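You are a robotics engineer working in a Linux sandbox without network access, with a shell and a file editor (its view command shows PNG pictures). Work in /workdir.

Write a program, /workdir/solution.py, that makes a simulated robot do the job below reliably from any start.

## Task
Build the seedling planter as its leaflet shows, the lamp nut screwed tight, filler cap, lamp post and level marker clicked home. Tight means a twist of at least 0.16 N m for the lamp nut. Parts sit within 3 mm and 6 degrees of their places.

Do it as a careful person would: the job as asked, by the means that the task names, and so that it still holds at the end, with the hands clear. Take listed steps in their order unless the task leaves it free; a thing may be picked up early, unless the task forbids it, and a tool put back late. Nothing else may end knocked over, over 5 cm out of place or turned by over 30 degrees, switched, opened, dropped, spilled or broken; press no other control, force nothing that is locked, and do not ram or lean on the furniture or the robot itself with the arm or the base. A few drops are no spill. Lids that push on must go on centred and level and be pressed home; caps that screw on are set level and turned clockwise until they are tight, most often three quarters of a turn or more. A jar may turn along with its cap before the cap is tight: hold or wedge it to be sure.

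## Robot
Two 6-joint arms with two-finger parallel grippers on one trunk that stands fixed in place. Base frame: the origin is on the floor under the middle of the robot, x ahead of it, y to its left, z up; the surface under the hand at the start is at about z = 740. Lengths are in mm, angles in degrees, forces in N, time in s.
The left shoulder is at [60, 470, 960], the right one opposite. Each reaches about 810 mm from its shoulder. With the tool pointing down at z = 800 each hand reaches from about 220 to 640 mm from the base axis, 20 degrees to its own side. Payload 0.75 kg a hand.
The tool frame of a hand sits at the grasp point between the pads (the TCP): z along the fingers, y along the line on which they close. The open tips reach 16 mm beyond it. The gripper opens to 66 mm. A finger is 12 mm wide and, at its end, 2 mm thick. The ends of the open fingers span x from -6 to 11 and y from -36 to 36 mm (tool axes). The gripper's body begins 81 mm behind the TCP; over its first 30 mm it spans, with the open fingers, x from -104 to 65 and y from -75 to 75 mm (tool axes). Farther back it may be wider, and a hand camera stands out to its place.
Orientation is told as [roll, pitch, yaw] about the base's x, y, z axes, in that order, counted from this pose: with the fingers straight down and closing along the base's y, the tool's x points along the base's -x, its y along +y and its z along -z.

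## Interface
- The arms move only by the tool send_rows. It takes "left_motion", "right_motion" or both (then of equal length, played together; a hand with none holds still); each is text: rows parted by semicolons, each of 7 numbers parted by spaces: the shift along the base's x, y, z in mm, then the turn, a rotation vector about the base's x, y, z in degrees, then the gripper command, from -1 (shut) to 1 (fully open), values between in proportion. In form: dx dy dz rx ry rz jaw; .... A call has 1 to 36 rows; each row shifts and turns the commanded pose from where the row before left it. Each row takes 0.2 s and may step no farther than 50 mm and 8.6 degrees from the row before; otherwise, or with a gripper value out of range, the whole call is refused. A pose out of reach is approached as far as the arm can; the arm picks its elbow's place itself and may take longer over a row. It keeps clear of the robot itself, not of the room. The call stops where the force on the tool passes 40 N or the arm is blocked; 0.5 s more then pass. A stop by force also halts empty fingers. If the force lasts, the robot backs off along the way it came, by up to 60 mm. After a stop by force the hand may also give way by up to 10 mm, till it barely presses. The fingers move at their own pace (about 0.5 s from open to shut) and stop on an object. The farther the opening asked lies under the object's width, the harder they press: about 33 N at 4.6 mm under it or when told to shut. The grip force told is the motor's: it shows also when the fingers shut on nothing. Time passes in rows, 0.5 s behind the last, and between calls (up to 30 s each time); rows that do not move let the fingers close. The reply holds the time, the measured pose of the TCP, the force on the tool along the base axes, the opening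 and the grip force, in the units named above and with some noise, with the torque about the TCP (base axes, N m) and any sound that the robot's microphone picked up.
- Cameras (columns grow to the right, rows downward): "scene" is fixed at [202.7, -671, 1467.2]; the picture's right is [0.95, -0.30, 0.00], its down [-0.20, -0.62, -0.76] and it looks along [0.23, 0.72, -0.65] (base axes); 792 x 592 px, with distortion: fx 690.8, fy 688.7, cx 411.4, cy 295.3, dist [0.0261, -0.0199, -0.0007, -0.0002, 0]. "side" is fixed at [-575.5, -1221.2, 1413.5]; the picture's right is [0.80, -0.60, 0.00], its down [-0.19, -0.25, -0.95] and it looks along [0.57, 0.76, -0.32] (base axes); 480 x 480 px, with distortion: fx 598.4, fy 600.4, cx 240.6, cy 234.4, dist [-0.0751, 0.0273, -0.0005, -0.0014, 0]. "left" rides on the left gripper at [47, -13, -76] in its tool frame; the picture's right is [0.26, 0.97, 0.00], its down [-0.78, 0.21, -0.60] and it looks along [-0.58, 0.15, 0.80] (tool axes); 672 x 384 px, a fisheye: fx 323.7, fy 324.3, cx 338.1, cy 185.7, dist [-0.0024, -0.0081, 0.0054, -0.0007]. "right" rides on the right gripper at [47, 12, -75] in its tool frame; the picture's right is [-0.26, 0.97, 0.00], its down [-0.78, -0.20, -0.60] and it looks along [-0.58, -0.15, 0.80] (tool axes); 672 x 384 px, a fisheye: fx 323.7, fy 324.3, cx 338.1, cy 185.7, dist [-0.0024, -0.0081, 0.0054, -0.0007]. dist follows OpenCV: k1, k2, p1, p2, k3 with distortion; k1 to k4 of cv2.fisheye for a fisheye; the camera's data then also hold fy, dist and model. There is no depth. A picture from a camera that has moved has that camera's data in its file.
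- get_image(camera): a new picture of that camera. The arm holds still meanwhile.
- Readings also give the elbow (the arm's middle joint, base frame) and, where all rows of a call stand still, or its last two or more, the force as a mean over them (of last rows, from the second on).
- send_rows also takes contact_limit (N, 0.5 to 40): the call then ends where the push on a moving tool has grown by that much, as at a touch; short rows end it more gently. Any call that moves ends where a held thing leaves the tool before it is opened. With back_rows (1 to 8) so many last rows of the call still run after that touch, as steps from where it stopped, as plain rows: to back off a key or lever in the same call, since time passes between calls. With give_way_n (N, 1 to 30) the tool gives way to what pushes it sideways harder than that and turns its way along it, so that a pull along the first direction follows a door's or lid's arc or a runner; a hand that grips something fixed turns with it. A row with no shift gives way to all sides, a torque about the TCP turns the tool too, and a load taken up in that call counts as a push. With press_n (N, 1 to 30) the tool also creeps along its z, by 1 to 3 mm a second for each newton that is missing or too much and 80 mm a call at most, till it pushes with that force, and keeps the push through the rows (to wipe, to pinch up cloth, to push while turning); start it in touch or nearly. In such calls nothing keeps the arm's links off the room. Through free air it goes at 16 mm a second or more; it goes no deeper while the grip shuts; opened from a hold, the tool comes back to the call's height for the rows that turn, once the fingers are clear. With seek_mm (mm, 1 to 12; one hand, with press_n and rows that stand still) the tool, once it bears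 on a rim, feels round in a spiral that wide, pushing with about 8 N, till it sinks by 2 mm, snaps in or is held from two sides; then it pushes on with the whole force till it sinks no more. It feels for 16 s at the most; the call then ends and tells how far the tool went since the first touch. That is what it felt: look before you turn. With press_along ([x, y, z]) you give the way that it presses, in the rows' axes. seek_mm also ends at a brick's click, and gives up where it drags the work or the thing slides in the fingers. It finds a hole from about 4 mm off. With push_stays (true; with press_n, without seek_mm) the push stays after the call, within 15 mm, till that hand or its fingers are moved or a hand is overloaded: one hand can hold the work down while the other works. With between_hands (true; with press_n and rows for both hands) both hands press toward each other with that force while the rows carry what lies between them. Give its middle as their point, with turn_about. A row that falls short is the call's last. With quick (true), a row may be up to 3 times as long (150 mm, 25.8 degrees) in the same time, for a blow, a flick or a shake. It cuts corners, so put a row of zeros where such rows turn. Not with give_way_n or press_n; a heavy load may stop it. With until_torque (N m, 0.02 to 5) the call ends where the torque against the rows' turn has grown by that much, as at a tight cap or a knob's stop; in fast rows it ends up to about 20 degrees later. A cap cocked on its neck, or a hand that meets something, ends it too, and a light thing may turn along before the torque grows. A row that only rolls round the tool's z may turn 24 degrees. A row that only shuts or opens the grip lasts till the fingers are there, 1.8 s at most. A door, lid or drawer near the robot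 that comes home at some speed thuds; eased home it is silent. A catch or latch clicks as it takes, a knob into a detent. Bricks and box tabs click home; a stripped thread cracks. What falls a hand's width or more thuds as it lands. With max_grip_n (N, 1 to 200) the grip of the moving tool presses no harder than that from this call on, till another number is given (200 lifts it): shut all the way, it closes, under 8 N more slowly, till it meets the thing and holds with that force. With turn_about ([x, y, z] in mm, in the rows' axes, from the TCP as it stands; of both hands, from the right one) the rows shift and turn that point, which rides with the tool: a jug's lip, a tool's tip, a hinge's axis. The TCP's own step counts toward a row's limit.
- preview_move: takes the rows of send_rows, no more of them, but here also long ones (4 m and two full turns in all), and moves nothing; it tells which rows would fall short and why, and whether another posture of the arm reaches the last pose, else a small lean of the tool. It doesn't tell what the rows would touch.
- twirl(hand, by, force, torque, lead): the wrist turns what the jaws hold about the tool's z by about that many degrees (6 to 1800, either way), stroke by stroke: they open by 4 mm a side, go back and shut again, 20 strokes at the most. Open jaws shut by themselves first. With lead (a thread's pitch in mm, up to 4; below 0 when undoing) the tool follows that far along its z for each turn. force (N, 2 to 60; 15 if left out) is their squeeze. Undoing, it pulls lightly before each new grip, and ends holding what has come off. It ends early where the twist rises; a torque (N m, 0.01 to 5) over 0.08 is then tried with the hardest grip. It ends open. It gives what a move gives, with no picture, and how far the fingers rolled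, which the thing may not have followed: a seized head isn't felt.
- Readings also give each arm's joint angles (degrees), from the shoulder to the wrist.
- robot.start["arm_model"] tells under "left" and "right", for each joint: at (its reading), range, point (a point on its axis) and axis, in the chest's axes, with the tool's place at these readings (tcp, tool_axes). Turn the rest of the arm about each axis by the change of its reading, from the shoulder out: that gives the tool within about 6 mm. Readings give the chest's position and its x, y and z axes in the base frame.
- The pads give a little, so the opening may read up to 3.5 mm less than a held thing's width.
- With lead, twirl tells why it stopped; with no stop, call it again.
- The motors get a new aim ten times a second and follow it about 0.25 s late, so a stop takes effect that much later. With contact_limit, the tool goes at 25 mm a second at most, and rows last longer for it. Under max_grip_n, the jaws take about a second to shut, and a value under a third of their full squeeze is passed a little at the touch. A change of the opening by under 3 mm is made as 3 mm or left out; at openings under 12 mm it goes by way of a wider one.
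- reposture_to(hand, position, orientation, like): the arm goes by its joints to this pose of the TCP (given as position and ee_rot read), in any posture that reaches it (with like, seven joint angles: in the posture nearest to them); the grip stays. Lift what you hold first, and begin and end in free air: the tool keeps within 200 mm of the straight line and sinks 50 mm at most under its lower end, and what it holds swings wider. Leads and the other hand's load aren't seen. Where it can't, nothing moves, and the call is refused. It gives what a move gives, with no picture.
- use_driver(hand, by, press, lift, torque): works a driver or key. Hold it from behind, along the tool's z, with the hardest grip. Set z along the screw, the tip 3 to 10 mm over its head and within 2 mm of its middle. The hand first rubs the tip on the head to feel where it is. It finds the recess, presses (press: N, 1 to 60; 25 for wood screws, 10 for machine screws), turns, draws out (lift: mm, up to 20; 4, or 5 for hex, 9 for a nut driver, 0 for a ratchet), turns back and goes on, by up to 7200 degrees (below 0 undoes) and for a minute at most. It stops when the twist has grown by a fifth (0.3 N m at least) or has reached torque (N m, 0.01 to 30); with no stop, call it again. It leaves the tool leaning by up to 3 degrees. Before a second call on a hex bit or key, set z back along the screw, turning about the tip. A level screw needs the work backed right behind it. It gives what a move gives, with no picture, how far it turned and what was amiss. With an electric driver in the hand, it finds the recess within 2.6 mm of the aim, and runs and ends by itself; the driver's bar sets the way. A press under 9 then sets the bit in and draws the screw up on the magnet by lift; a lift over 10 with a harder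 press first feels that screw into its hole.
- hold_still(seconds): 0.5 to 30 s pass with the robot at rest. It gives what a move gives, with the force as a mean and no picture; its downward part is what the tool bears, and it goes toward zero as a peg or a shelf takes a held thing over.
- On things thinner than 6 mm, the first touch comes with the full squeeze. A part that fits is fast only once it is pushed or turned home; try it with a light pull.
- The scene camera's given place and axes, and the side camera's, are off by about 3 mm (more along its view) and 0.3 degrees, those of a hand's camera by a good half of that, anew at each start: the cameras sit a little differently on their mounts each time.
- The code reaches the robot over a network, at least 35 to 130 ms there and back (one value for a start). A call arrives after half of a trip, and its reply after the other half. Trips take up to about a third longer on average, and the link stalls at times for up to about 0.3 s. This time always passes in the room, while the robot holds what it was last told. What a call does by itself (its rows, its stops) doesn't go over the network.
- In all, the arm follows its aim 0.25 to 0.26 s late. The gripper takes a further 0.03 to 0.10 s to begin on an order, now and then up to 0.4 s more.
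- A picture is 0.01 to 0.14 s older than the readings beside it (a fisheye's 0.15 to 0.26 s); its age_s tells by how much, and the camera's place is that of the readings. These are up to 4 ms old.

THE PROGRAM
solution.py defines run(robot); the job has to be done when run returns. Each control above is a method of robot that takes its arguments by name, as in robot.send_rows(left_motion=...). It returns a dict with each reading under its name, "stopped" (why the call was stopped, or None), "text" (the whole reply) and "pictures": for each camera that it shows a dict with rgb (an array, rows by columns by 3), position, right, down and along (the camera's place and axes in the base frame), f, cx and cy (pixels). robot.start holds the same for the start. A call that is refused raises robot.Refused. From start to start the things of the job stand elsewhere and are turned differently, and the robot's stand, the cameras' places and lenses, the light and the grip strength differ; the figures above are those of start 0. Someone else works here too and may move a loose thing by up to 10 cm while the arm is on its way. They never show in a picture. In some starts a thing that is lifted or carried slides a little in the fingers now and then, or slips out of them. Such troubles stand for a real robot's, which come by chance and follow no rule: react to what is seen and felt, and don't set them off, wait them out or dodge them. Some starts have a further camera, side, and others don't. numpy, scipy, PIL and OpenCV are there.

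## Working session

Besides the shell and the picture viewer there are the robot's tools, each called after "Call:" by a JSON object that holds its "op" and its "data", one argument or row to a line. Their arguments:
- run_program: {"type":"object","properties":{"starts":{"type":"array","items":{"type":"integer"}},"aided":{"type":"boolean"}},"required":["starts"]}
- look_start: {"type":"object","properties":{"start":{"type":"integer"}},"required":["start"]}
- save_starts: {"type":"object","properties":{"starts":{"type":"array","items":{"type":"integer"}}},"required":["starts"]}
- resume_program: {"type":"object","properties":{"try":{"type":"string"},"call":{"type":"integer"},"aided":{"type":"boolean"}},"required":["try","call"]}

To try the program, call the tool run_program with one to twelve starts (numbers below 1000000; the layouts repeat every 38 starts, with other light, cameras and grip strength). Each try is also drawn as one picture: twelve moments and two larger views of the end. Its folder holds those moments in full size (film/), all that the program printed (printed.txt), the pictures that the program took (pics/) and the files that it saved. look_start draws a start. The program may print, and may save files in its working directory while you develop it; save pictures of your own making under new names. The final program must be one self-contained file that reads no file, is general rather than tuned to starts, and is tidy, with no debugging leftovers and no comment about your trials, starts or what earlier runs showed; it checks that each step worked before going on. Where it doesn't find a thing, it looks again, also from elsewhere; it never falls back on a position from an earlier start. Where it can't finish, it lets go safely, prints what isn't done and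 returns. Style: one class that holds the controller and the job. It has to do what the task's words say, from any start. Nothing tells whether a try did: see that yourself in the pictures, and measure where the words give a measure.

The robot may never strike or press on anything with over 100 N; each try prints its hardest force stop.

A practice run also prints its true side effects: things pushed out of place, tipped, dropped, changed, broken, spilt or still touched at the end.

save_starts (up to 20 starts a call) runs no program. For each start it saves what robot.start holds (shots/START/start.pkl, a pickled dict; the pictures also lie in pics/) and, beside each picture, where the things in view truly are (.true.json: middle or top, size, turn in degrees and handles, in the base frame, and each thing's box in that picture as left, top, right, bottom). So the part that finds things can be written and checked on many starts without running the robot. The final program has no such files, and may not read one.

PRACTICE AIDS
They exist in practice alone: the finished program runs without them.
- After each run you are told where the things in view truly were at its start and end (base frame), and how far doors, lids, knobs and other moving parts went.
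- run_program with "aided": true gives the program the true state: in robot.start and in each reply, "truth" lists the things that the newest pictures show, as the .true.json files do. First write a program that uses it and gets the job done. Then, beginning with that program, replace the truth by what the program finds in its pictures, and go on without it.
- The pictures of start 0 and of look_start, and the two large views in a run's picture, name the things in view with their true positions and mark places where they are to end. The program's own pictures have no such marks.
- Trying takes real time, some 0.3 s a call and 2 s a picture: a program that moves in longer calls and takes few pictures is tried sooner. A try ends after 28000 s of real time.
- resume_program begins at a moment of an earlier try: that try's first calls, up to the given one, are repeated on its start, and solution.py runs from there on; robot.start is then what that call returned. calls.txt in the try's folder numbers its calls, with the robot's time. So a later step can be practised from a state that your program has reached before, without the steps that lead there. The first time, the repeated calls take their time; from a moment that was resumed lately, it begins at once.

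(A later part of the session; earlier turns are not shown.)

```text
   #570 send_rows STOP stopped in row 5 (right hand): the torque grew by the amount asked; the commanded pose is now the measured one []
#570    roll to 140 at -68.3 twist -0.21 gap 28.7 z 963.9 stopped in row 5 (right hand): the torque grew by the amount asked; the commanded pose is now the measured one
#571    roll to -60 at -62.5 twist 0.25 gap 28.7 z 963.9 
#572    roll to -54 at -56.4 twist 0.19 gap 27.8 z 963.9 
#573    roll to -48 at -50.8 twist 0.26 gap 27.5 z 964.0 
#574    roll to -43 at -45.3 twist 0.31 gap 27.3 z 963.9 
#575    roll to -37 at -39.9 twist 0.34 gap 27.3 z 963.9 
#576  grip 46 gap 46.4 F 0.1
#577  grip 46 gap 46.4 F 0.0
#578    drive r 5 mv [ -0.    1.8 -11.8  -0.   10.1   0. ] err [ 0.02 -0.16  0.5   0.09 -0.41 -1.13] tcp [-0.3  0.3 -1.1] C F[-14.9, -18.7, -8.0] gap 46.4
#579  look r nut[1.00/0.84/39] d=[ 0.2  0.3 -0.6 -0.1  0.2 -0. ] head[1.00/0.93/82] d=[ 0.2  0.3  0.1 -0.8 -0.  -0.5]
#579  miss nut [-0.5  0.2 -0.4 -1.7  0.   0.6]
The planter is built.
#580    drive r 16 mv [-39.  -62.8  88.   -0.5 -25.   51.1] err [-0.57 -0.03  0.12  0.18 -0.48 -1.65] tcp [ 1.3 -1.4 -0.5] 
#581    drive l 2 mv [-0.1  1.3 -0.4  0.   0.   0.3] err [ 0.09  0.88  0.16 -0.06 -0.06  0.15] tcp [-0.1  0.2 -4.4] 
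#581 CHECKPOINT end t=1079 real 2504
trough(396.5,24.3,740.5 y179.8 l0.1); deck(396.1,24.4,796.0 y179.7 l0.2); head(396.4,-54.1,921.8 y179.7 l1.7); post(396.1,-53.8,766.5 y-179.7 l0.2); pump(441.7,-3.3,746.6 y179.5 l0.5); pot(291.5,46.7,775.5 y179.7 l1.5); pot(500.6,46.3,774.6 y179.7 l1.0); pot(430.8,46.6,774.7 y179.7 l0.2); pot(361.1,46.9,775.2 y179.7 l1.2); plug(360.6,47.0,776.4 y179.7 l0.7); plug(290.7,46.8,776.7 y179.7 l0.0); plug(430.9,45.4,776.2 y179.7 l1.0); plug(500.3,46.2,776.0 y179.7 l1.3); dome(290.7,46.9,807.0 y179.7 l1.0); dome(431.0,47.2,806.7 y179.7 l1.2); dome(361.1,46.4,806.4 y179.7 l0.3); dome(501.7,47.5,806.6 y179.7 l1.3); float(291.5,-4.6,747.2 y179.8 l0.2); cap(501.0,-6.1,806.6 y179.7 l0.2); nut(396.9,-53.6,943.7 y-179.7 l0.1); marker(290.9,-4.3,823.1 y179.7 l0.7)
left off [-0.35  0.38 -0.24  2.75 -0.35 -0.97] sag [ 0.    0.02 -0.06  0.02  0.18  0.  ] shift [-6.37  0.59  1.35] lag [-0.08 -0.15 -0.06 -0.55 -0.34 -0.3   0.09  1.11  0.51  0.06  0.11  0.13]
right off [-0.4   0.29  0.14  2.82 -1.71  0.54] sag [ 0.   -0.01 -0.05  0.05  0.04  0.  ] shift [-0.57 -1.52  2.92] lag [-0.08 -0.14 -0.07 -0.53 -0.33 -0.3   0.09  0.87  0.3   0.09  0.11  0.1 ]

start 51: the program ran to its end; ended at 1086 s after 591 calls; force stops 0; side effects: none; picture: runs/037_start51/film.png
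truly, at the start (base frame, mm): planter trough middle [588.0, 31.0, 771.0], turned -97.0 degrees; water pump middle [352.0, 52.0, 765.0], turned -112.0 degrees; level float middle [406.0, 127.0, 782.0], turned -129.0 degrees; planter deck middle [554.0, 290.0, 757.0], turned 4.0 degrees; net pot middle [360.0, 318.0, 760.0], turned -97.0 degrees; seedling plug middle [564.0, 537.0, 770.0], turned -83.0 degrees; grow dome middle [424.0, -377.0, 760.0], turned -119.0 degrees; net pot middle [459.0, 434.0, 760.0], turned -129.0 degrees; seedling plug middle [378.0, 417.0, 770.0], turned -57.0 degrees; grow dome middle [522.0, -385.0, 760.0], turned -68.0 degrees; net pot middle [532.0, 433.0, 760.0], turned -84.0 degrees; seedling plug middle [594.0, 481.0, 770.0], turned 9.0 degrees; grow dome middle [603.0, -372.0, 760.0], turned -92.0 degrees; net pot middle [767.0, 307.0, 760.0], turned -62.0 degrees; seedling plug middle [654.0, 487.0, 770.0], turned 88.0 degrees; grow dome middle [697.0, -401.0, 760.0], turned -74.0 degrees
truly, at the end (base frame, mm): planter trough middle [389.0, 2.0, 771.0], turned 180.0 degrees; level float middle [284.0, -9.0, 788.0], turned -126.0 degrees; planter deck middle [389.0, 21.0, 813.0], turned 180.0 degrees; net pot middle [285.0, 44.0, 794.0], turned -100.0 degrees; seedling plug middle [354.0, 42.0, 806.0], turned -92.0 degrees; grow dome middle [284.0, 44.0, 826.0], turned -119.0 degrees; net pot middle [354.0, 42.0, 794.0], turned -136.0 degrees; seedling plug middle [284.0, 44.0, 806.0], turned -61.0 degrees; grow dome middle [354.0, 42.0, 826.0], turned -68.0 degrees; net pot middle [424.0, 42.0, 794.0], turned -94.0 degrees; seedling plug middle [424.0, 42.0, 806.0], turned 7.0 degrees; grow dome middle [424.0, 42.0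, 826.0], turned -94.0 degrees; net pot middle [494.0, 44.0, 794.0], turned -164.0 degrees; seedling plug middle [494.0, 44.0, 806.0], turned 104.0 degrees; grow dome middle [495.0, 44.0, 826.0], turned -27.0 degrees; grow lamp middle [389.0, -3.0, 931.0], turned 179.0 degrees
ll to -148 at -147.7 twist -0.08 gap 46.0 z 964.3 
#580  miss nut [ -0.1  -0.  179.1  -0.1  -0.1  -0. ]
#581  look r nut[0.96/0.61/55] d=[-0.3 -0.3 -1.   0.1  0.   0. ] head[0.91/0.47/61] d=[-0.1 -0.3 -0.3 -0.8  0.1 -0.3]
#582  grip 0 gap 27.6 F 26.7
   #583 send_rows STOP stopped in row 5 (right hand): the torque grew by the amount asked; the commanded pose is now the measured one []
#583    roll to 140 at -90.6 twist -0.19 gap 27.4 z 964.2 stopped in row 5 (right hand): the torque grew by the amount asked; the commanded pose is now the measured one
#584    roll to -83 at -84.8 twist 0.31 gap 27.4 z 964.2 
#585    roll to -77 at -79.4 twist 0.36 gap 27.4 z 964.2 
#586  grip 46 gap 46.4 F 0.0
#587  grip 46 gap 46.4 F 0.1
#588    drive r 5 mv [ -0.    1.2 -10.8  -0.    9.5   0. ] err [ 0.   -0.12  1.03 -0.14 -0.75 -0.78] tcp [ 0.2 -0.4 -4.2] C F[-17.8, -22.3, -9.6] gap 46.4
#589  look r nut[0.98/0.75/48] d=[ 0.4  0.3 -0.7 -0.1 -0.  -0. ] head[0.98/0.91/145] d=[-0.2  0.2  0.1 -0.2 -0.3  0. ]
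#589  miss nut [-0.2  0.1  0.1 -1.2 -0.   0.5]
The planter is built.
#590    drive r 21 mv [-39.1 -59.8  82.3  -0.1 -23.3  89.7] err [-0.13 -0.17  0.75  0.17 -0.93 -1.29] tcp [-0.4 -0.1 -3. ] 
#591    drive l 2 mv [-0.6  1.3 -0.4  0.4  0.3 -0.5] err [ 0.37  0.53  0.17 -0.34 -0.27  0.67] tcp [ 0.5  0.3 -2.9] 
#591 CHECKPOINT end t=1086 real 2626
trough(389.9,16.5,740.1 y179.6 l0.1); deck(390.9,16.3,796.0 y179.4 l0.1); head(389.9,-62.2,921.3 y179.0 l1.4); post(389.5,-62.2,766.1 y179.6 l0.3); pump(434.9,-11.5,746.3 y179.2 l0.4); pot(286.3,39.5,775.1 y179.4 l0.4); pot(425.8,37.6,775.2 y179.4 l1.5); pot(495.5,37.3,775.5 y179.4 l1.2); pot(355.7,38.5,775.1 y179.4 l1.2); plug(285.8,39.3,776.6 y179.4 l0.4); plug(356.7,39.0,776.7 y179.4 l0.6); plug(425.9,37.2,776.3 y179.4 l1.0); plug(496.5,37.4,776.4 y179.4 l0.1); dome(285.9,38.9,806.4 y179.4 l1.2); dome(425.6,37.5,806.6 y179.4 l0.7); dome(355.5,37.6,806.3 y179.4 l0.0); dome(498.0,40.0,808.1 y179.4 l4.1); float(284.8,-13.5,746.5 y179.6 l0.2); cap(495.9,-14.7,806.9 y179.4 l0.3); nut(390.3,-61.8,943.7 y179.6 l0.4); marker(285.4,-12.5,822.9 y179.4 l0.8)
left off [-0.81  0.23 -0.03  1.7  -0.5  -1.3 ] sag [ 0.    0.01 -0.06  0.24  0.16  0.  ] shift [ 0.99 -2.21  1.6 ] lag [-0.08 -0.15 -0.07 -0.76 -0.27 -0.3   0.17  1.03  0.31  0.11  0.18  0.13]
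right off [ 0.73  0.74 -0.61 -3.54  0.58  0.85] sag [ 0.   -0.01  0.03  0.15 -0.04  0.  ] shift [-1.89 -0.34  1.85] lag [-0.08 -0.16 -0.06 -0.68 -0.36 -0.3   0.11  1.26  0.4   0.08  0.16  0.11]

start 39: the program ran to its end; ended at 1079 s after 616 calls; force stops 0; side effects: none; picture: runs/037_start39/film.png
truly, at the start (base frame, mm): planter trough middle [574.0, 36.0, 771.0], turned -99.0 degrees; water pump middle [397.0, 163.0, 765.0], turned -114.0 degrees; level float middle [413.0, 78.0, 782.0], turned -77.0 degrees; planter deck middle [548.0, 278.0, 757.0], turned 5.0 degrees; net pot middle [342.0, 301.0, 760.0], turned -106.0 degrees; seedling plug middle [373.0, 385.0, 770.0], turned -111.0 degrees; grow dome middle [338.0, -269.0, 760.0], turned -130.0 degrees; net pot middle [489.0, 405.0, 760.0], turned -111.0 degrees; seedling plug middle [528.0, 488.0, 770.0], turned -38.0 degrees; grow dome middle [415.0, -371.0, 760.0], turned -126.0 degrees; net pot middle [596.0, 398.0, 760.0], turned -66.0 degrees; seedling plug middle [607.0, 509.0, 770.0], turned -2.0 degrees; grow dome middle [567.0, -377.0, 760.0], turned -73.0 degrees; net pot middle [777.0, 364.0, 760.0], turned -95.0 degrees; seedling plug middle [694.0, 471.0, 770.0], turned 53.0 degrees; grow dome middle [751.0, -351.0, 760.0], turned -87.0 degrees
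truly, at the end (base frame, mm): planter trough middle [409.0, 12.0, 771.0], turned 180.0 degrees; water pump middle [454.0, 2.0, 771.0], turned -1.0 degrees; level float middle [304.0, 0.0, 788.0], turned -78.0 degrees; planter deck middle [409.0, 31.0, 813.0], turned 180.0 degrees; net pot middle [304.0, 55.0, 794.0], turned -106.0 degrees; seedling plug middle [304.0, 55.0, 806.0], turned -111.0 degrees; grow dome middle [305.0, 55.0, 826.0], turned -131.0 degrees; net pot middle [373.0, 52.0, 794.0], turned -105.0 degrees; seedling plug middle [373.0, 52.0, 806.0], turned -34.0 degrees; grow dome middle [374.0, 53.0, 826.0], turned -172.0 degrees; net pot middle [443.0, 52.0, 794.0], turned -69.0 degrees; seedling plug middle [443.0, 52.0, 806.0], turned -3.0 degrees; grow dome middle [443.0, 53.0, 826.0], turned -90.0 degrees; net pot middle [513.0, 52.0, 794.0], turned -107.0 degrees; seedling plug middle [513.0, 53.0, 806.0], turned 71.0 degrees; grow dome middle [513.0, 53.0, 826.0], turned -133.0 degrees
05    roll to -148 at -147.4 twist -0.01 gap 46.2 z 965.7 
#605  miss nut [ -0.3   0.2 178.6  -0.1  -0.1   0. ]
#606  look r nut[1.00/0.83/55] d=[-0.2  0.  -0.1  0.1 -0.1  0. ] head[0.93/0.53/59] d=[ 0.1 -0.5  0.6 -0.8  0.  -0.8]
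#607  grip 0 gap 28.8 F 29.6
   #608 send_rows STOP stopped in row 5 (right hand): the torque grew by the amount asked; the commanded pose is now the measured one []
#608    roll to 140 at -68.4 twist -0.32 gap 28.8 z 965.4 stopped in row 5 (right hand): the torque grew by the amount asked; the commanded pose is now the measured one
#609    roll to -60 at -62.8 twist 0.33 gap 28.5 z 965.4 
#610    roll to -55 at -57.4 twist 0.38 gap 28.5 z 965.4 
#611  grip 46 gap 45.5 F 0.0
#612  grip 46 gap 45.5 F 0.1
#613    drive r 5 mv [  0.    4.1 -16.5   0.   12.3   0. ] err [-0.03  0.79 -0.78  0.15  0.6  -1.03] tcp [-0.1  0.2 -3.7] C F[-16.0, -20.1, -8.4] gap 45.5
#614  look r nut[0.95/0.83/43] d=[ 0.1  0.2 -0.8 -0.1  0.1 -0.1] head[1.00/0.97/93] d=[-0.5  0.2  0.5 -0.2 -0.2  0.1]
#614  miss nut [-0.3  0.2  0.1 -1.4 -0.   0.4]
The planter is built.
#615    drive r 18 mv [-38.5 -68.2  99.1  -0.3 -32.3  71.1] err [-0.45  0.07 -0.06  0.56 -0.65 -1.9 ] tcp [2.6 0.4 0.2] 
#616    drive l 2 mv [-0.3  1.5 -0.2  0.3 -0.1 -0.1] err [ 0.18  0.76  0.22 -0.05  0.01 -0.02] tcp [-0.6  0.7 -4.3] 
#616 CHECKPOINT end t=1079 real 2615
trough(399.0,26.3,740.0 y179.8 l0.1); deck(399.0,26.5,795.9 y179.7 l0.1); head(398.7,-52.1,921.5 y179.3 l1.5); post(398.7,-52.0,766.2 y179.7 l0.2); pump(444.0,-0.6,744.6 y179.4 l1.3); pot(294.0,49.9,775.1 y179.7 l1.3); pot(434.7,48.0,774.8 y179.7 l0.7); pot(364.3,48.7,775.2 y179.7 l0.9); pot(504.1,48.5,774.6 y179.7 l1.2); plug(293.9,48.9,776.6 y179.7 l1.3); plug(363.6,49.1,776.3 y179.7 l0.9); plug(504.0,48.5,776.0 y179.7 l1.0); plug(433.7,47.6,776.1 y179.7 l1.2); dome(294.4,49.6,806.5 y179.7 l1.8); dome(363.3,48.6,806.8 y179.7 l0.9); dome(433.2,48.3,806.6 y179.7 l0.8); dome(504.0,49.4,806.5 y179.7 l0.7); float(294.0,-4.0,746.4 y179.8 l0.2); cap(504.0,-3.9,806.7 y179.7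 l0.0); nut(399.0,-51.8,943.9 y179.7 l0.2); marker(293.8,-3.5,822.5 y179.7 l0.9)
left off [-0.17  0.19  0.23  0.13  2.47  0.55] sag [ 0.    0.01 -0.06 -0.04  0.18  0.  ] shift [ 0.41 -1.91  0.93] lag [-0.08 -0.16 -0.04 -0.38 -0.28 -0.3   0.16  1.22  0.28  0.09  0.09  0.12]
right off [-0.08  0.77 -0.4  -0.77  1.9  -1.89] sag [ 0.   -0.02 -0.02  0.24  0.18  0.  ] shift [-8.06 -2.68  1.99] lag [-0.08 -0.15 -0.08 -0.57 -0.34 -0.3   0.13  1.12  0.17  0.12  0.05  0.17]

start 59: the program ran to its end; ended at 116 s after 61 calls; force stops 0; side effects: none; picture: runs/037_start59/film.png
truly, at the start (base frame, mm): planter trough middle [558.0, 64.0, 771.0], turned -88.0 degrees; water pump middle [440.0, 158.0, 765.0], turned -70.0 degrees; level float middle [397.0, 83.0, 782.0], turned -100.0 degrees; planter deck middle [542.0, 297.0, 757.0], turned -2.0 degrees; net pot middle [328.0, 371.0, 760.0], turned -94.0 degrees; seedling plug middle [353.0, 483.0, 770.0], turned -108.0 degrees; grow dome middle [382.0, -352.0, 760.0], turned -106.0 degrees; net pot middle [481.0, 399.0, 760.0], turned -92.0 degrees; seedling plug middle [513.0, 478.0, 770.0], turned -10.0 degrees; grow dome middle [491.0, -366.0, 760.0], turned -81.0 degrees; net pot middle [576.0, 418.0, 760.0], turned -71.0 degrees; seedling plug middle [598.0, 478.0, 770.0], turned 16.0 degrees; grow dome middle [581.0, -379.0, 760.0], turned -102.0 degrees; net pot middle [736.0, 382.0, 760.0], turned -73.0 degrees; seedling plug middle [678.0, 478.0, 770.0], turned 49.0 degrees; grow dome middle [667.0, -391.0, 760.0], turned -126.0 degrees
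truly, at the end (base frame, mm): planter trough middle [558.0, 64.0, 771.0], turned -88.0 degrees; water pump middle [440.0, 158.0, 765.0], turned -70.0 degrees; level float middle [397.0, 83.0, 782.0], turned -100.0 degrees; planter deck middle [542.0, 297.0, 757.0], turned -2.0 degrees; net pot middle [328.0, 371.0, 760.0], turned -94.0 degrees; seedling plug middle [353.0, 483.0, 770.0], turned -108.0 degrees; grow dome middle [382.0, -352.0, 760.0], turned -106.0 degrees; net pot middle [481.0, 399.0, 760.0], turned -92.0 degrees; seedling plug middle [513.0, 478.0, 770.0], turned -10.0 degrees; grow dome middle [491.0, -366.0, 760.0], turned -81.0 degrees; net pot middle [576.0, 418.0, 760.0], turned -71.0 degrees; seedling plug middle [598.0, 478.0, 770.0], turned 16.0 degrees; grow dome middle [581.0, -379.0, 760.0], turned -102.0 degrees; net pot middle [736.0, 382.0, 760.0], turned -73.0 degrees; seedling plug middle [678.0, 478.0, 770.0], turned 49.0 degrees; grow dome middle [667.0, -391.0, 760.0], turned -126.0 degrees
e r 12 mv [ 20.9 -22.2  36.7   5.5   4.2  81.3] err [ 0.12  0.1  -0.08 -0.13 -0.04 -0.11] tcp [ 0.1  0.7 -0.3] 
#61  look r !pot[] d=
Traceback (most recent call last):
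  File "/workdir/devrun.py", line 53, in find
    try: return super().find(t,*a)
                ~~~~~~~~~~~~^^^^^^
  File "/workdir/planter.py", line 1390, in find
    raise Trouble('the %s is not to be found' % thing.name)
planter.Trouble: the pot is not to be found

During handling of the above exception, another exception occurred:

Traceback (most recent call last):
  File "/workdir/devrun.py", line 93, in guard
    try: f()
         ~^^
  File "/workdir/planter.py", line 1850, in build
    self.insist(*steps[0][1:])
    ~~~~~~~~~~~^^^^^^^^^^^^^^^
  File "/workdir/devrun.py", line 66, in insist
    return super().insist(step,*a)
           ~~~~~~~~~~~~~~^^^^^^^^^
  File "/workdir/planter.py", line 1830, in insist
    return step(*arguments)
  File "/workdir/planter.py", line 1512, in find_all
    self.find_missing(*self.things)
    ~~~~~~~~~~~~~~~~~^^^^^^^^^^^^^^
  File "/workdir/planter.py", line 1395, in find_missing
    self.find(thing)
    ~~~~~~~~~^^^^^^^
  File "/workdir/devrun.py", line 55, in find
    if 'not to be found' in str(e): raise RuntimeError(str(e))
                                    ^^^^^^^^^^^^^^^^^^^^^^^^^^
RuntimeError: the pot is not to be found
#61 CHECKPOINT end t=116 real 255
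trough(542.2,69.7,740.0 y-87.6 l0.2); deck(541.8,304.5,740.1 y-1.2 l0.1); head(522.3,-277.8,740.4 y-175.0 l0.1); post(691.2,-288.4,739.7 y90.4 l0.2); pump(440.4,164.6,740.0 y110.6 l0.1); pot(327.1,377.7,740.0 y0.0 l0.0); pot(735.5,392.3,739.5 y-0.0 l0.1); pot(575.1,427.1,739.7 y0.0 l0.1); plug(350.9,490.5,740.0 y-0.0 l0.0); plug(596.5,487.1,740.0 y-0.0 l0.1); plug(676.3,488.4,740.2 y-0.0 l0.1); plug(510.8,487.7,739.9 y-0.0 l0.0); dome(387.2,-346.7,739.9 y0.0 l0.0); dome(495.9,-361.1,740.0 y-0.0 l0.0); dome(586.1,-374.6,740.0 y-0.0 l0.0); dome(673.0,-385.5,739.9 y0.0 l0.0); float(397.6,89.1,740.2 y0.0 l0.1); cap(401.8,30.0,739.9 y0.0 l0.0); nut(479.1,407.5,740.1 y-0.0 l0.0); marker(439.9,-63.6,740.7 y-0.0 l0.0)
left off [-1.24  0.25 -0.26  5.49 -1.8  -1.25] sag [ 0.    0.02 -0.   -0.23 -0.16  0.  ] shift [-8.28  0.85  1.58] lag [-0.08 -0.15 -0.07 -0.65 -0.27 -0.3   0.14  0.89  0.32  0.11  0.12  0.23]
right off [ 0.73  0.17 -0.31 -0.72  0.95 -2.03] sag [ 0.   -0.   -0.01  0.14 -0.04  0.  ] shift [7.69 1.86 0.57] lag [-0.08 -0.15 -0.05 -0.57 -0.29 -0.3   0.13  1.04  0.37  0.13  0.15  0.22]

start 60: the program ran to its end; ended at 953 s after 556 calls; force stops 0; side effects: none; picture: runs/037_start60/film.png
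truly, at the start (base frame, mm): planter trough middle [593.0, 48.0, 771.0], turned -93.0 degrees; water pump middle [468.0, 133.0, 765.0], turned -84.0 degrees; level float middle [428.0, 79.0, 782.0], turned -80.0 degrees; planter deck middle [550.0, 292.0, 757.0], turned 2.0 degrees; net pot middle [339.0, 273.0, 760.0], turned -128.0 degrees; seedling plug middle [471.0, 526.0, 770.0], turned -75.0 degrees; grow dome middle [352.0, -371.0, 760.0], turned -89.0 degrees; net pot middle [442.0, 404.0, 760.0], turned -81.0 degrees; seedling plug middle [515.0, 467.0, 770.0], turned -76.0 degrees; grow dome middle [448.0, -374.0, 760.0], turned -112.0 degrees; net pot middle [549.0, 411.0, 760.0], turned -89.0 degrees; seedling plug middle [603.0, 496.0, 770.0], turned 35.0 degrees; grow dome middle [572.0, -348.0, 760.0], turned -107.0 degrees; net pot middle [764.0, 334.0, 760.0], turned -114.0 degrees; seedling plug middle [703.0, 455.0, 770.0], turned 79.0 degrees; grow dome middle [762.0, -386.0, 760.0], turned -109.0 degrees
truly, at the end (base frame, mm): planter trough middle [397.0, 16.0, 771.0], turned -177.0 degrees; level float middle [293.0, -1.0, 788.0], turned -77.0 degrees; planter deck middle [396.0, 34.0, 813.0], turned -177.0 degrees; net pot middle [291.0, 51.0, 794.0], turned -130.0 degrees; seedling plug middle [291.0, 52.0, 806.0], turned -76.0 degrees; grow dome middle [291.0, 51.0, 826.0], turned -87.0 degrees; net pot middle [359.0, 54.0, 794.0], turned -80.0 degrees; seedling plug middle [360.0, 54.0, 806.0], turned -74.0 degrees; grow dome middle [360.0, 55.0, 826.0], turned -125.0 degrees; net pot middle [431.0, 57.0, 794.0], turned -84.0 degrees; seedling plug middle [431.0, 57.0, 806.0], turned 38.0 degrees; grow dome middle [430.0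, 57.0, 826.0], turned -61.0 degrees; net pot middle [500.0, 62.0, 794.0], turned 141.0 degrees; seedling plug middle [500.0, 63.0, 806.0], turned 78.0 degrees; grow dome middle [500.0, 61.0, 826.0], turned -106.0 degrees; grow lamp middle [397.0, 10.0, 931.0], turned -177.0 degrees
-147.6 twist -0.02 gap 46.2 z 964.2 
#545  miss nut [ -0.2  -0.2 179.2  -0.1  -0.1   0. ]
#546  look r nut[0.96/0.71/54] d=[-0.2  0.3 -0.7  0.  -0.1 -0. ] head[0.88/0.50/52] d=[ 0.1  0.1 -0.  -0.  -0.  -0. ]
#547  grip 0 gap 28.8 F 33.1
   #548 send_rows STOP stopped in row 5 (right hand): the torque grew by the amount asked; the commanded pose is now the measured one []
#548    roll to 140 at -68.3 twist -0.25 gap 28.8 z 963.9 stopped in row 5 (right hand): the torque grew by the amount asked; the commanded pose is now the measured one
#549    roll to -60 at -63.1 twist 0.34 gap 29.0 z 964.0 
#550    roll to -55 at -58.2 twist 0.32 gap 29.0 z 963.9 
#551  grip 46 gap 46.0 F 0.0
#552  grip 46 gap 46.0 F 0.1
#553    drive r 5 mv [ -0.    3.1 -14.4   0.   11.2   0. ] err [-0.07  0.5  -0.32  0.13  0.36 -1.49] tcp [ 0.1 -0.3 -3.1] C F[-17.2, -22.2, -9.3] gap 46.0
#554  look r nut[0.97/0.83/35] d=[ 0.2  0.4 -0.7 -0.1  0.   0. ] head[1.00/0.95/91] d=[-0.1  0.5 -0.  -0.9 -0.3 -0.5]
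#554  miss nut [-0.3  0.2  0.1 -1.4 -0.   0.4]
The planter is built.
#555    drive r 18 mv [-38.1 -66.7  95.1  -0.3 -29.7  68.4] err [-0.26 -0.36  0.53  0.13 -0.53 -1.8 ] tcp [-0.6 -0.8 -1.1] 
#556    drive l 1 mv [-0.2  0.7 -0.4  0.1 -0.3  0. ] err [ 0.21  0.62 -0.9  -0.13  0.24  0.14] tcp [ 3.7 -0.4  2.1] 
#556 CHECKPOINT end t=953 real 2322
trough(400.4,22.6,739.7 y-177.8 l0.1); deck(400.3,22.4,795.9 y-177.9 l0.2); head(403.5,-56.3,921.4 y-177.9 l1.3); post(403.6,-55.8,766.0 y-177.6 l0.1); pump(446.2,-3.2,746.1 y-178.0 l0.3); pot(504.7,47.9,775.1 y-177.9 l0.7); pot(295.1,40.6,775.0 y-177.9 l0.9); pot(364.7,43.1,774.9 y-177.9 l0.5); pot(433.9,45.9,774.9 y-177.9 l1.7); plug(364.7,43.7,776.3 y-177.9 l0.9); plug(504.4,48.1,776.1 y-177.9 l0.6); plug(434.6,44.9,776.2 y-177.9 l1.7); plug(294.3,41.2,776.6 y-177.9 l1.0); dome(295.3,40.8,807.2 y-177.9 l1.3); dome(364.5,43.6,806.8 y-177.9 l0.5); dome(434.7,45.3,806.7 y-177.9 l0.7); dome(505.2,48.2,806.4 y-177.9 l0.8); float(296.5,-11.3,746.5 y-177.8 l0.1); cap(506.4,-3.9,806.6 y-177.9 l0.2); nut(403.8,-56.0,943.8 y-177.6 l0.1); marker(297.6,-11.3,822.8 y-177.9 l1.2)
left off [-0.3   0.3  -0.35 -3.72 -2.45 -6.45] sag [ 0.   -0.02 -0.    0.21  0.16  0.  ] shift [4.08 1.55 1.2 ] lag [-0.08 -0.13 -0.12 -0.51 -0.29 -0.3   0.14  0.86  0.86  0.04  0.28  0.17]
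right off [-0.31  0.45  0.03 -3.33  1.53  2.  ] sag [ 0.   -0.01 -0.03  0.13  0.2   0.  ] shift [-2.42 -2.09  1.39] lag [-0.08 -0.16 -0.05 -0.59 -0.3  -0.3   0.19  1.07  0.4   0.15  0.19  0.1 ]

start 63: the program ran to its end; ended at 116 s after 58 calls; force stops 0; side effects: none; picture: runs/037_start63/film.png
truly, at the start (base frame, mm): planter trough middle [583.0, 47.0, 771.0], turned -98.0 degrees; water pump middle [366.0, 60.0, 765.0], turned -109.0 degrees; level float middle [436.0, 63.0, 782.0], turned -100.0 degrees; planter deck middle [557.0, 292.0, 757.0], turned 1.0 degrees; net pot middle [343.0, 330.0, 760.0], turned -106.0 degrees; seedling plug middle [327.0, 470.0, 770.0], turned -102.0 degrees; grow dome middle [304.0, -288.0, 760.0], turned -80.0 degrees; net pot middle [455.0, 408.0, 760.0], turned -82.0 degrees; seedling plug middle [465.0, 467.0, 770.0], turned -62.0 degrees; grow dome middle [448.0, -375.0, 760.0], turned -100.0 degrees; net pot middle [567.0, 395.0, 760.0], turned -85.0 degrees; seedling plug middle [534.0, 481.0, 770.0], turned 17.0 degrees; grow dome middle [595.0, -382.0, 760.0], turned -63.0 degrees; net pot middle [656.0, 405.0, 760.0], turned -91.0 degrees; seedling plug middle [620.0, 474.0, 770.0], turned 87.0 degrees; grow dome middle [673.0, -396.0, 760.0], turned -114.0 degrees
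truly, at the end (base frame, mm): planter trough middle [583.0, 47.0, 771.0], turned -98.0 degrees; water pump middle [366.0, 60.0, 765.0], turned -109.0 degrees; level float middle [436.0, 63.0, 782.0], turned -100.0 degrees; planter deck middle [557.0, 292.0, 757.0], turned 1.0 degrees; net pot middle [343.0, 330.0, 760.0], turned -106.0 degrees; seedling plug middle [327.0, 470.0, 770.0], turned -102.0 degrees; grow dome middle [304.0, -288.0, 760.0], turned -80.0 degrees; net pot middle [455.0, 408.0, 760.0], turned -82.0 degrees; seedling plug middle [465.0, 467.0, 770.0], turned -62.0 degrees; grow dome middle [448.0, -375.0, 760.0], turned -100.0 degrees; net pot middle [567.0, 395.0, 760.0], turned -85.0 degrees; seedling plug middle [534.0, 481.0, 770.0], turned 17.0 degrees; grow dome middle [595.0, -382.0, 760.0], turned -63.0 degrees; net pot middle [656.0, 405.0, 760.0], turned -91.0 degrees; seedling plug middle [620.0, 474.0, 770.0], turned 87.0 degrees; grow dome middle [673.0, -396.0, 760.0], turned -114.0 degrees
rive l 17 mv [ 13.1 -25.4  27.    0.8  13.3 113. ] err [ 0.21 -0.29  0.1  -0.03 -0.23  0.34] tcp [-0.1  1.1  1.1] 
#58  look l !dome[] d=
Traceback (most recent call last):
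  File "/workdir/devrun.py", line 53, in find
    try: return super().find(t,*a)
                ~~~~~~~~~~~~^^^^^^
  File "/workdir/planter.py", line 1390, in find
    raise Trouble('the %s is not to be found' % thing.name)
planter.Trouble: the dome is not to be found

During handling of the above exception, another exception occurred:

Traceback (most recent call last):
  File "/workdir/devrun.py", line 93, in guard
    try: f()
         ~^^
  File "/workdir/planter.py", line 1850, in build
    self.insist(*steps[0][1:])
    ~~~~~~~~~~~^^^^^^^^^^^^^^^
  File "/workdir/devrun.py", line 66, in insist
    return super().insist(step,*a)
           ~~~~~~~~~~~~~~^^^^^^^^^
  File "/workdir/planter.py", line 1830, in insist
    return step(*arguments)
  File "/workdir/planter.py", line 1512, in find_all
    self.find_missing(*self.things)
    ~~~~~~~~~~~~~~~~~^^^^^^^^^^^^^^
  File "/workdir/planter.py", line 1395, in find_missing
    self.find(thing)
    ~~~~~~~~~^^^^^^^
  File "/workdir/devrun.py", line 55, in find
    if 'not to be found' in str(e): raise RuntimeError(str(e))
                                    ^^^^^^^^^^^^^^^^^^^^^^^^^^
RuntimeError: the dome is not to be found
#58 CHECKPOINT end t=116 real 243
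trough(573.3,62.8,740.3 y-97.1 l0.1); deck(559.1,306.5,740.1 y2.5 l0.2); head(555.7,-300.0,740.0 y180.0 l0.0); post(705.1,-284.7,739.8 y1.3 l0.0); pump(372.9,69.0,739.9 y73.4 l0.1); pot(455.2,420.7,739.7 y-0.0 l0.0); pot(655.6,422.5,739.9 y0.0 l0.1); pot(567.7,410.0,739.7 y0.0 l0.1); pot(344.2,340.4,739.8 y0.0 l0.0); plug(463.7,480.5,740.0 y-0.0 l0.1); plug(326.2,480.0,740.1 y0.0 l0.0); plug(532.7,495.7,740.1 y0.0 l0.0); plug(618.4,490.9,740.0 y-0.0 l0.1); dome(614.5,-374.3,740.0 y0.0 l0.0); dome(695.1,-387.5,739.9 y0.0 l0.0); dome(464.2,-370.9,740.0 y-0.0 l0.0); float(442.8,74.5,740.6 y-0.0 l0.1); cap(423.0,11.0,740.0 y0.0 l0.0); nut(420.4,-228.6,740.0 y0.0 l0.0); marker(468.7,-115.3,740.1 y0.0 l0.0)
left off [-0.2   0.31 -0.6   5.21 -1.6   2.43] sag [ 0.   -0.   -0.02  0.2  -0.23  0.  ] shift [-9.72 -0.62 -0.98] lag [-0.08 -0.16 -0.06 -0.54 -0.28 -0.3   0.17  1.19  0.51  0.08  0.25  0.21]
right off [-0.36  1.16 -0.9   3.84  0.85  0.4 ] sag [ 0.   -0.01 -0.04  0.09 -0.24  0.  ] shift [12.32 -2.83  4.09] lag [-0.08 -0.15 -0.09 -0.65 -0.26 -0.3   0.11  1.04  0.48  0.09  0.15  0.15]

start 64: the program ran to its end; ended at 1105 s after 571 calls; force stops 0; side effects: none; picture: runs/037_start64/film.png
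truly, at the start (base frame, mm): planter trough middle [571.0, 50.0, 771.0], turned -88.0 degrees; water pump middle [437.0, 171.0, 765.0], turned -64.0 degrees; level float middle [434.0, 82.0, 782.0], turned -113.0 degrees; planter deck middle [540.0, 278.0, 757.0], turned -1.0 degrees; net pot middle [428.0, 428.0, 760.0], turned -54.0 degrees; seedling plug middle [339.0, 387.0, 770.0], turned -108.0 degrees; grow dome middle [306.0, -230.0, 760.0], turned -128.0 degrees; net pot middle [509.0, 434.0, 760.0], turned -115.0 degrees; seedling plug middle [499.0, 506.0, 770.0], turned -65.0 degrees; grow dome middle [523.0, -387.0, 760.0], turned -116.0 degrees; net pot middle [587.0, 382.0, 760.0], turned -74.0 degrees; seedling plug middle [596.0, 457.0, 770.0], turned 1.0 degrees; grow dome middle [604.0, -388.0, 760.0], turned -77.0 degrees; net pot middle [732.0, 351.0, 760.0], turned -94.0 degrees; seedling plug middle [676.0, 512.0, 770.0], turned 51.0 degrees; grow dome middle [778.0, -311.0, 760.0], turned -115.0 degrees
truly, at the end (base frame, mm): planter trough middle [395.0, 5.0, 771.0], turned -178.0 degrees; water pump middle [441.0, -3.0, 771.0], turned 2.0 degrees; planter deck middle [394.0, 22.0, 813.0], turned -178.0 degrees; net pot middle [288.0, 40.0, 794.0], turned 166.0 degrees; seedling plug middle [288.0, 40.0, 806.0], turned -98.0 degrees; grow dome middle [288.0, 40.0, 826.0], turned -126.0 degrees; net pot middle [358.0, 42.0, 794.0], turned -114.0 degrees; seedling plug middle [358.0, 42.0, 806.0], turned -64.0 degrees; grow dome middle [357.0, 42.0, 826.0], turned -114.0 degrees; net pot middle [428.0, 44.0, 794.0], turned -74.0 degrees; seedling plug middle [427.0, 45.0, 806.0], turned 6.0 degrees; grow dome middle [427.0, 44.0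, 826.0], turned -75.0 degrees; net pot middle [498.0, 47.0, 794.0], turned -98.0 degrees; seedling plug middle [498.0, 47.0, 806.0], turned 62.0 degrees; grow dome middle [498.0, 46.0, 826.0], turned -31.0 degrees; grow lamp middle [572.0, -196.0, 751.0], turned 176.0 degrees
 0.56 -0.22 -0.58] tcp [0.2 0.1 1.1] 
#571  look l !post[] d=[0. 0. 0. 0. 0. 0.]
Traceback (most recent call last):
  File "/workdir/devrun.py", line 53, in find
    try: return super().find(t,*a)
                ~~~~~~~~~~~~^^^^^^
  File "/workdir/planter.py", line 1390, in find
    raise Trouble('the %s is not to be found' % thing.name)
planter.Trouble: the post is not to be found

During handling of the above exception, another exception occurred:

Traceback (most recent call last):
  File "/workdir/devrun.py", line 93, in guard
    try: f()
         ~^^
  File "/workdir/planter.py", line 1850, in build
    self.insist(*steps[0][1:])
    ~~~~~~~~~~~^^^^^^^^^^^^^^^
  File "/workdir/devrun.py", line 66, in insist
    return super().insist(step,*a)
           ~~~~~~~~~~~~~~^^^^^^^^^
  File "/workdir/planter.py", line 1830, in insist
    return step(*arguments)
  File "/workdir/planter.py", line 1759, in fit_in
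    self.find_missing(*loose)
    ~~~~~~~~~~~~~~~~~^^^^^^^^
  File "/workdir/planter.py", line 1395, in find_missing
    self.find(thing)
    ~~~~~~~~~^^^^^^^
  File "/workdir/devrun.py", line 55, in find
    if 'not to be found' in str(e): raise RuntimeError(str(e))
                                    ^^^^^^^^^^^^^^^^^^^^^^^^^^
RuntimeError: the post is not to be found
#571 CHECKPOINT end t=1105 real 2319
trough(393.1,23.5,739.6 y-177.8 l0.1); deck(394.0,22.4,795.4 y-177.9 l1.1); head(569.1,-250.4,741.0 y176.6 l0.3); post(264.5,-301.2,735.0 y-91.1 l0.0); pump(439.5,-2.4,745.9 y-177.7 l0.4); pot(288.2,40.9,774.4 y-177.9 l0.9); pot(497.9,48.7,774.6 y-177.9 l1.1); pot(427.6,45.9,774.7 y-178.0 l2.6); pot(358.1,43.4,774.5 y-177.9 l2.0); plug(427.4,45.2,776.1 y-177.9 l2.2); plug(358.0,43.4,776.2 y-177.9 l1.7); plug(287.9,41.0,776.1 y-177.9 l1.2); plug(498.2,48.4,776.3 y-177.9 l1.1); dome(287.5,40.3,806.2 y-177.9 l2.1); dome(357.6,42.0,805.4 y-177.9 l2.0); dome(427.3,44.9,806.5 y-177.9 l1.9); dome(497.8,47.3,806.3 y-177.9 l2.0); float(289.5,-10.2,746.1 y-177.8 l0.2); cap(500.1,-3.9,806.0 y-177.9 l0.8); nut(401.9,-282.4,739.9 y-0.0 l0.1); marker(290.6,-12.0,821.4 y-177.9 l1.7)
left off [ 1.06  0.07 -0.13 -3.46  2.57  3.14] sag [ 0.    0.   -0.05 -0.06  0.08  0.  ] shift [ 4.41  4.44 -0.77] lag [-0.08 -0.15 -0.06 -0.66 -0.29 -0.3   0.1   1.12  0.32  0.05  0.22  0.13]
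right off [-0.24  0.52 -0.53  1.3  -0.26  1.32] sag [ 0.   -0.04 -0.02  0.25  0.02  0.  ] shift [-3.86 -2.12  0.29] lag [-0.08 -0.16 -0.06 -0.53 -0.31 -0.3   0.17  1.21  0.35  0.04  0.2   0.19]

start 65: the program ran to its end; ended at 1121 s after 619 calls; force stops 0; side effects: none; picture: runs/037_start65/film.png
truly, at the start (base frame, mm): planter trough middle [571.0, 62.0, 771.0], turned -91.0 degrees; water pump middle [374.0, 120.0, 765.0], turned -82.0 degrees; level float middle [432.0, 61.0, 782.0], turned -79.0 degrees; planter deck middle [541.0, 293.0, 757.0], turned -4.0 degrees; net pot middle [423.0, 442.0, 760.0], turned -100.0 degrees; seedling plug middle [334.0, 349.0, 770.0], turned -117.0 degrees; grow dome middle [317.0, -360.0, 760.0], turned -70.0 degrees; net pot middle [503.0, 414.0, 760.0], turned -104.0 degrees; seedling plug middle [499.0, 489.0, 770.0], turned -54.0 degrees; grow dome middle [513.0, -368.0, 760.0], turned -74.0 degrees; net pot middle [578.0, 440.0, 760.0], turned -90.0 degrees; seedling plug middle [582.0, 517.0, 770.0], turned 4.0 degrees; grow dome middle [566.0, -299.0, 760.0], turned -89.0 degrees; net pot middle [773.0, 356.0, 760.0], turned -117.0 degrees; seedling plug middle [775.0, 447.0, 770.0], turned 26.0 degrees; grow dome middle [759.0, -306.0, 760.0], turned -126.0 degrees
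truly, at the end (base frame, mm): planter trough middle [400.0, 5.0, 771.0], turned 180.0 degrees; water pump middle [445.0, -6.0, 771.0], turned -1.0 degrees; level float middle [294.0, -6.0, 788.0], turned -80.0 degrees; planter deck middle [400.0, 23.0, 813.0], turned 179.0 degrees; net pot middle [296.0, 46.0, 794.0], turned -104.0 degrees; seedling plug middle [296.0, 46.0, 806.0], turned -125.0 degrees; grow dome middle [296.0, 46.0, 826.0], turned -71.0 degrees; net pot middle [365.0, 44.0, 794.0], turned -106.0 degrees; seedling plug middle [365.0, 44.0, 806.0], turned -52.0 degrees; grow dome middle [365.0, 44.0, 826.0], turned -75.0 degrees; net pot middle [435.0, 45.0, 794.0], turned -90.0 degrees; seedling plug middle [436.0, 45.0, 806.0], turned 4.0 degrees; grow dome middle [436.0, 45.0, 826.0], turned -59.0 degrees; net pot middle [507.0, 42.0, 794.0], turned 134.0 degrees; seedling plug middle [507.0, 42.0, 806.0], turned 17.0 degrees; grow dome middle [507.0, 43.0, 826.0], turned -36.0 degrees
8    roll to -148 at -147.8 twist -0.03 gap 46.2 z 963.0 
#608  miss nut [ -0.2   0.  178.9   0.1  -0.   -0. ]
#609  look r nut[0.92/0.59/56] d=[-0.1  0.1 -1.  -0.  -0.1 -0.1] head[0.89/0.55/61] d=[ 0.1  0.   0.  -0.   0.  -0.2]
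#610  grip 0 gap 27.6 F 33.0
   #611 send_rows STOP stopped in row 5 (right hand): the torque grew by the amount asked; the commanded pose is now the measured one []
#611    roll to 140 at -79.1 twist -0.30 gap 27.2 z 963.0 stopped in row 5 (right hand): the torque grew by the amount asked; the commanded pose is now the measured one
#612    roll to -71 at -73.7 twist 0.34 gap 27.2 z 963.0 
#613    roll to -66 at -68.3 twist 0.44 gap 27.2 z 962.9 
#614  grip 46 gap 46.2 F 0.1
#615  grip 46 gap 46.2 F 0.0
#616    drive r 5 mv [ -0.    2.1 -12.5  -0.   10.3   0.1] err [ 0.03  0.14  0.04 -0.    0.05 -0.93] tcp [-0.3  0.1 -1.5] C F[-17.3, -21.4, -8.9] gap 46.2
#617  look r nut[0.98/0.77/48] d=[ 0.1  0.3 -0.7 -0.1  0.1 -0.1] head[0.99/0.94/116] d=[-0.2  0.2  0.  -1.2 -0.2 -0.4]
#617  miss nut [-0.2  0.  -0.3 -1.1 -0.   0.3]
The planter is built.
#618    drive r 20 mv [-39.4 -64.3  90.   -0.5 -26.6  79.7] err [-0.1  -0.03  0.67  0.24 -0.88 -1.49] tcp [-0.2  0.4 -3.2] 
#619    drive l 2 mv [ 0.   1.7 -0.5 -0.1 -0.1  0.3] err [-0.04  0.5  -0.02  0.13 -0.19 -0.01] tcp [ 1.   0.1 -2. ] 
#619 CHECKPOINT end t=1121 real 2581
trough(399.0,24.5,740.2 y179.8 l0.1); deck(399.1,24.3,795.9 y179.6 l0.1); head(398.6,-54.0,921.6 y179.3 l1.3); post(398.6,-54.3,766.3 y179.7 l0.3); pump(444.0,-4.0,746.2 y179.8 l0.4); pot(294.0,47.6,775.1 y179.6 l0.8); pot(434.0,46.1,774.7 y179.6 l0.9); pot(363.9,47.3,775.1 y179.6 l0.8); pot(504.3,44.9,775.3 y179.6 l0.9); plug(294.5,47.7,776.5 y179.6 l0.4); plug(504.0,45.3,776.2 y179.6 l0.4); plug(364.1,47.2,776.4 y179.6 l0.9); plug(434.2,45.5,776.2 y179.6 l0.8); dome(434.3,46.7,806.6 y179.6 l1.0); dome(294.2,47.1,806.8 y179.6 l1.2); dome(363.9,46.6,806.3 y179.6 l0.9); dome(504.9,45.0,806.3 y179.6 l1.3); float(294.2,-4.4,746.6 y179.8 l0.2); cap(503.9,-6.6,806.7 y179.6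 l0.3); nut(398.9,-53.5,943.6 y179.7 l0.2); marker(294.4,-5.0,822.8 y179.6 l1.1)
left off [-0.74  0.38  0.15  3.04 -0.33  2.18] sag [ 0.   -0.01 -0.05  0.01 -0.05  0.  ] shift [-3.4  -0.31  2.04] lag [-0.08 -0.14 -0.08 -0.78 -0.38 -0.3   0.1   1.17  0.34  0.08  0.07  0.12]
right off [ 0.55  0.56 -0.31 -1.34  0.59 -0.4 ] sag [ 0.   -0.02 -0.02  0.15 -0.07  0.  ] shift [0.7  1.29 1.76] lag [-0.08 -0.16 -0.06 -0.64 -0.37 -0.3   0.14  1.05  0.37  0.09  0.16  0.11]

start 67: the program ran to its end; ended at 1085 s after 595 calls; force stops 0; side effects: none; picture: runs/037_start67/film.png
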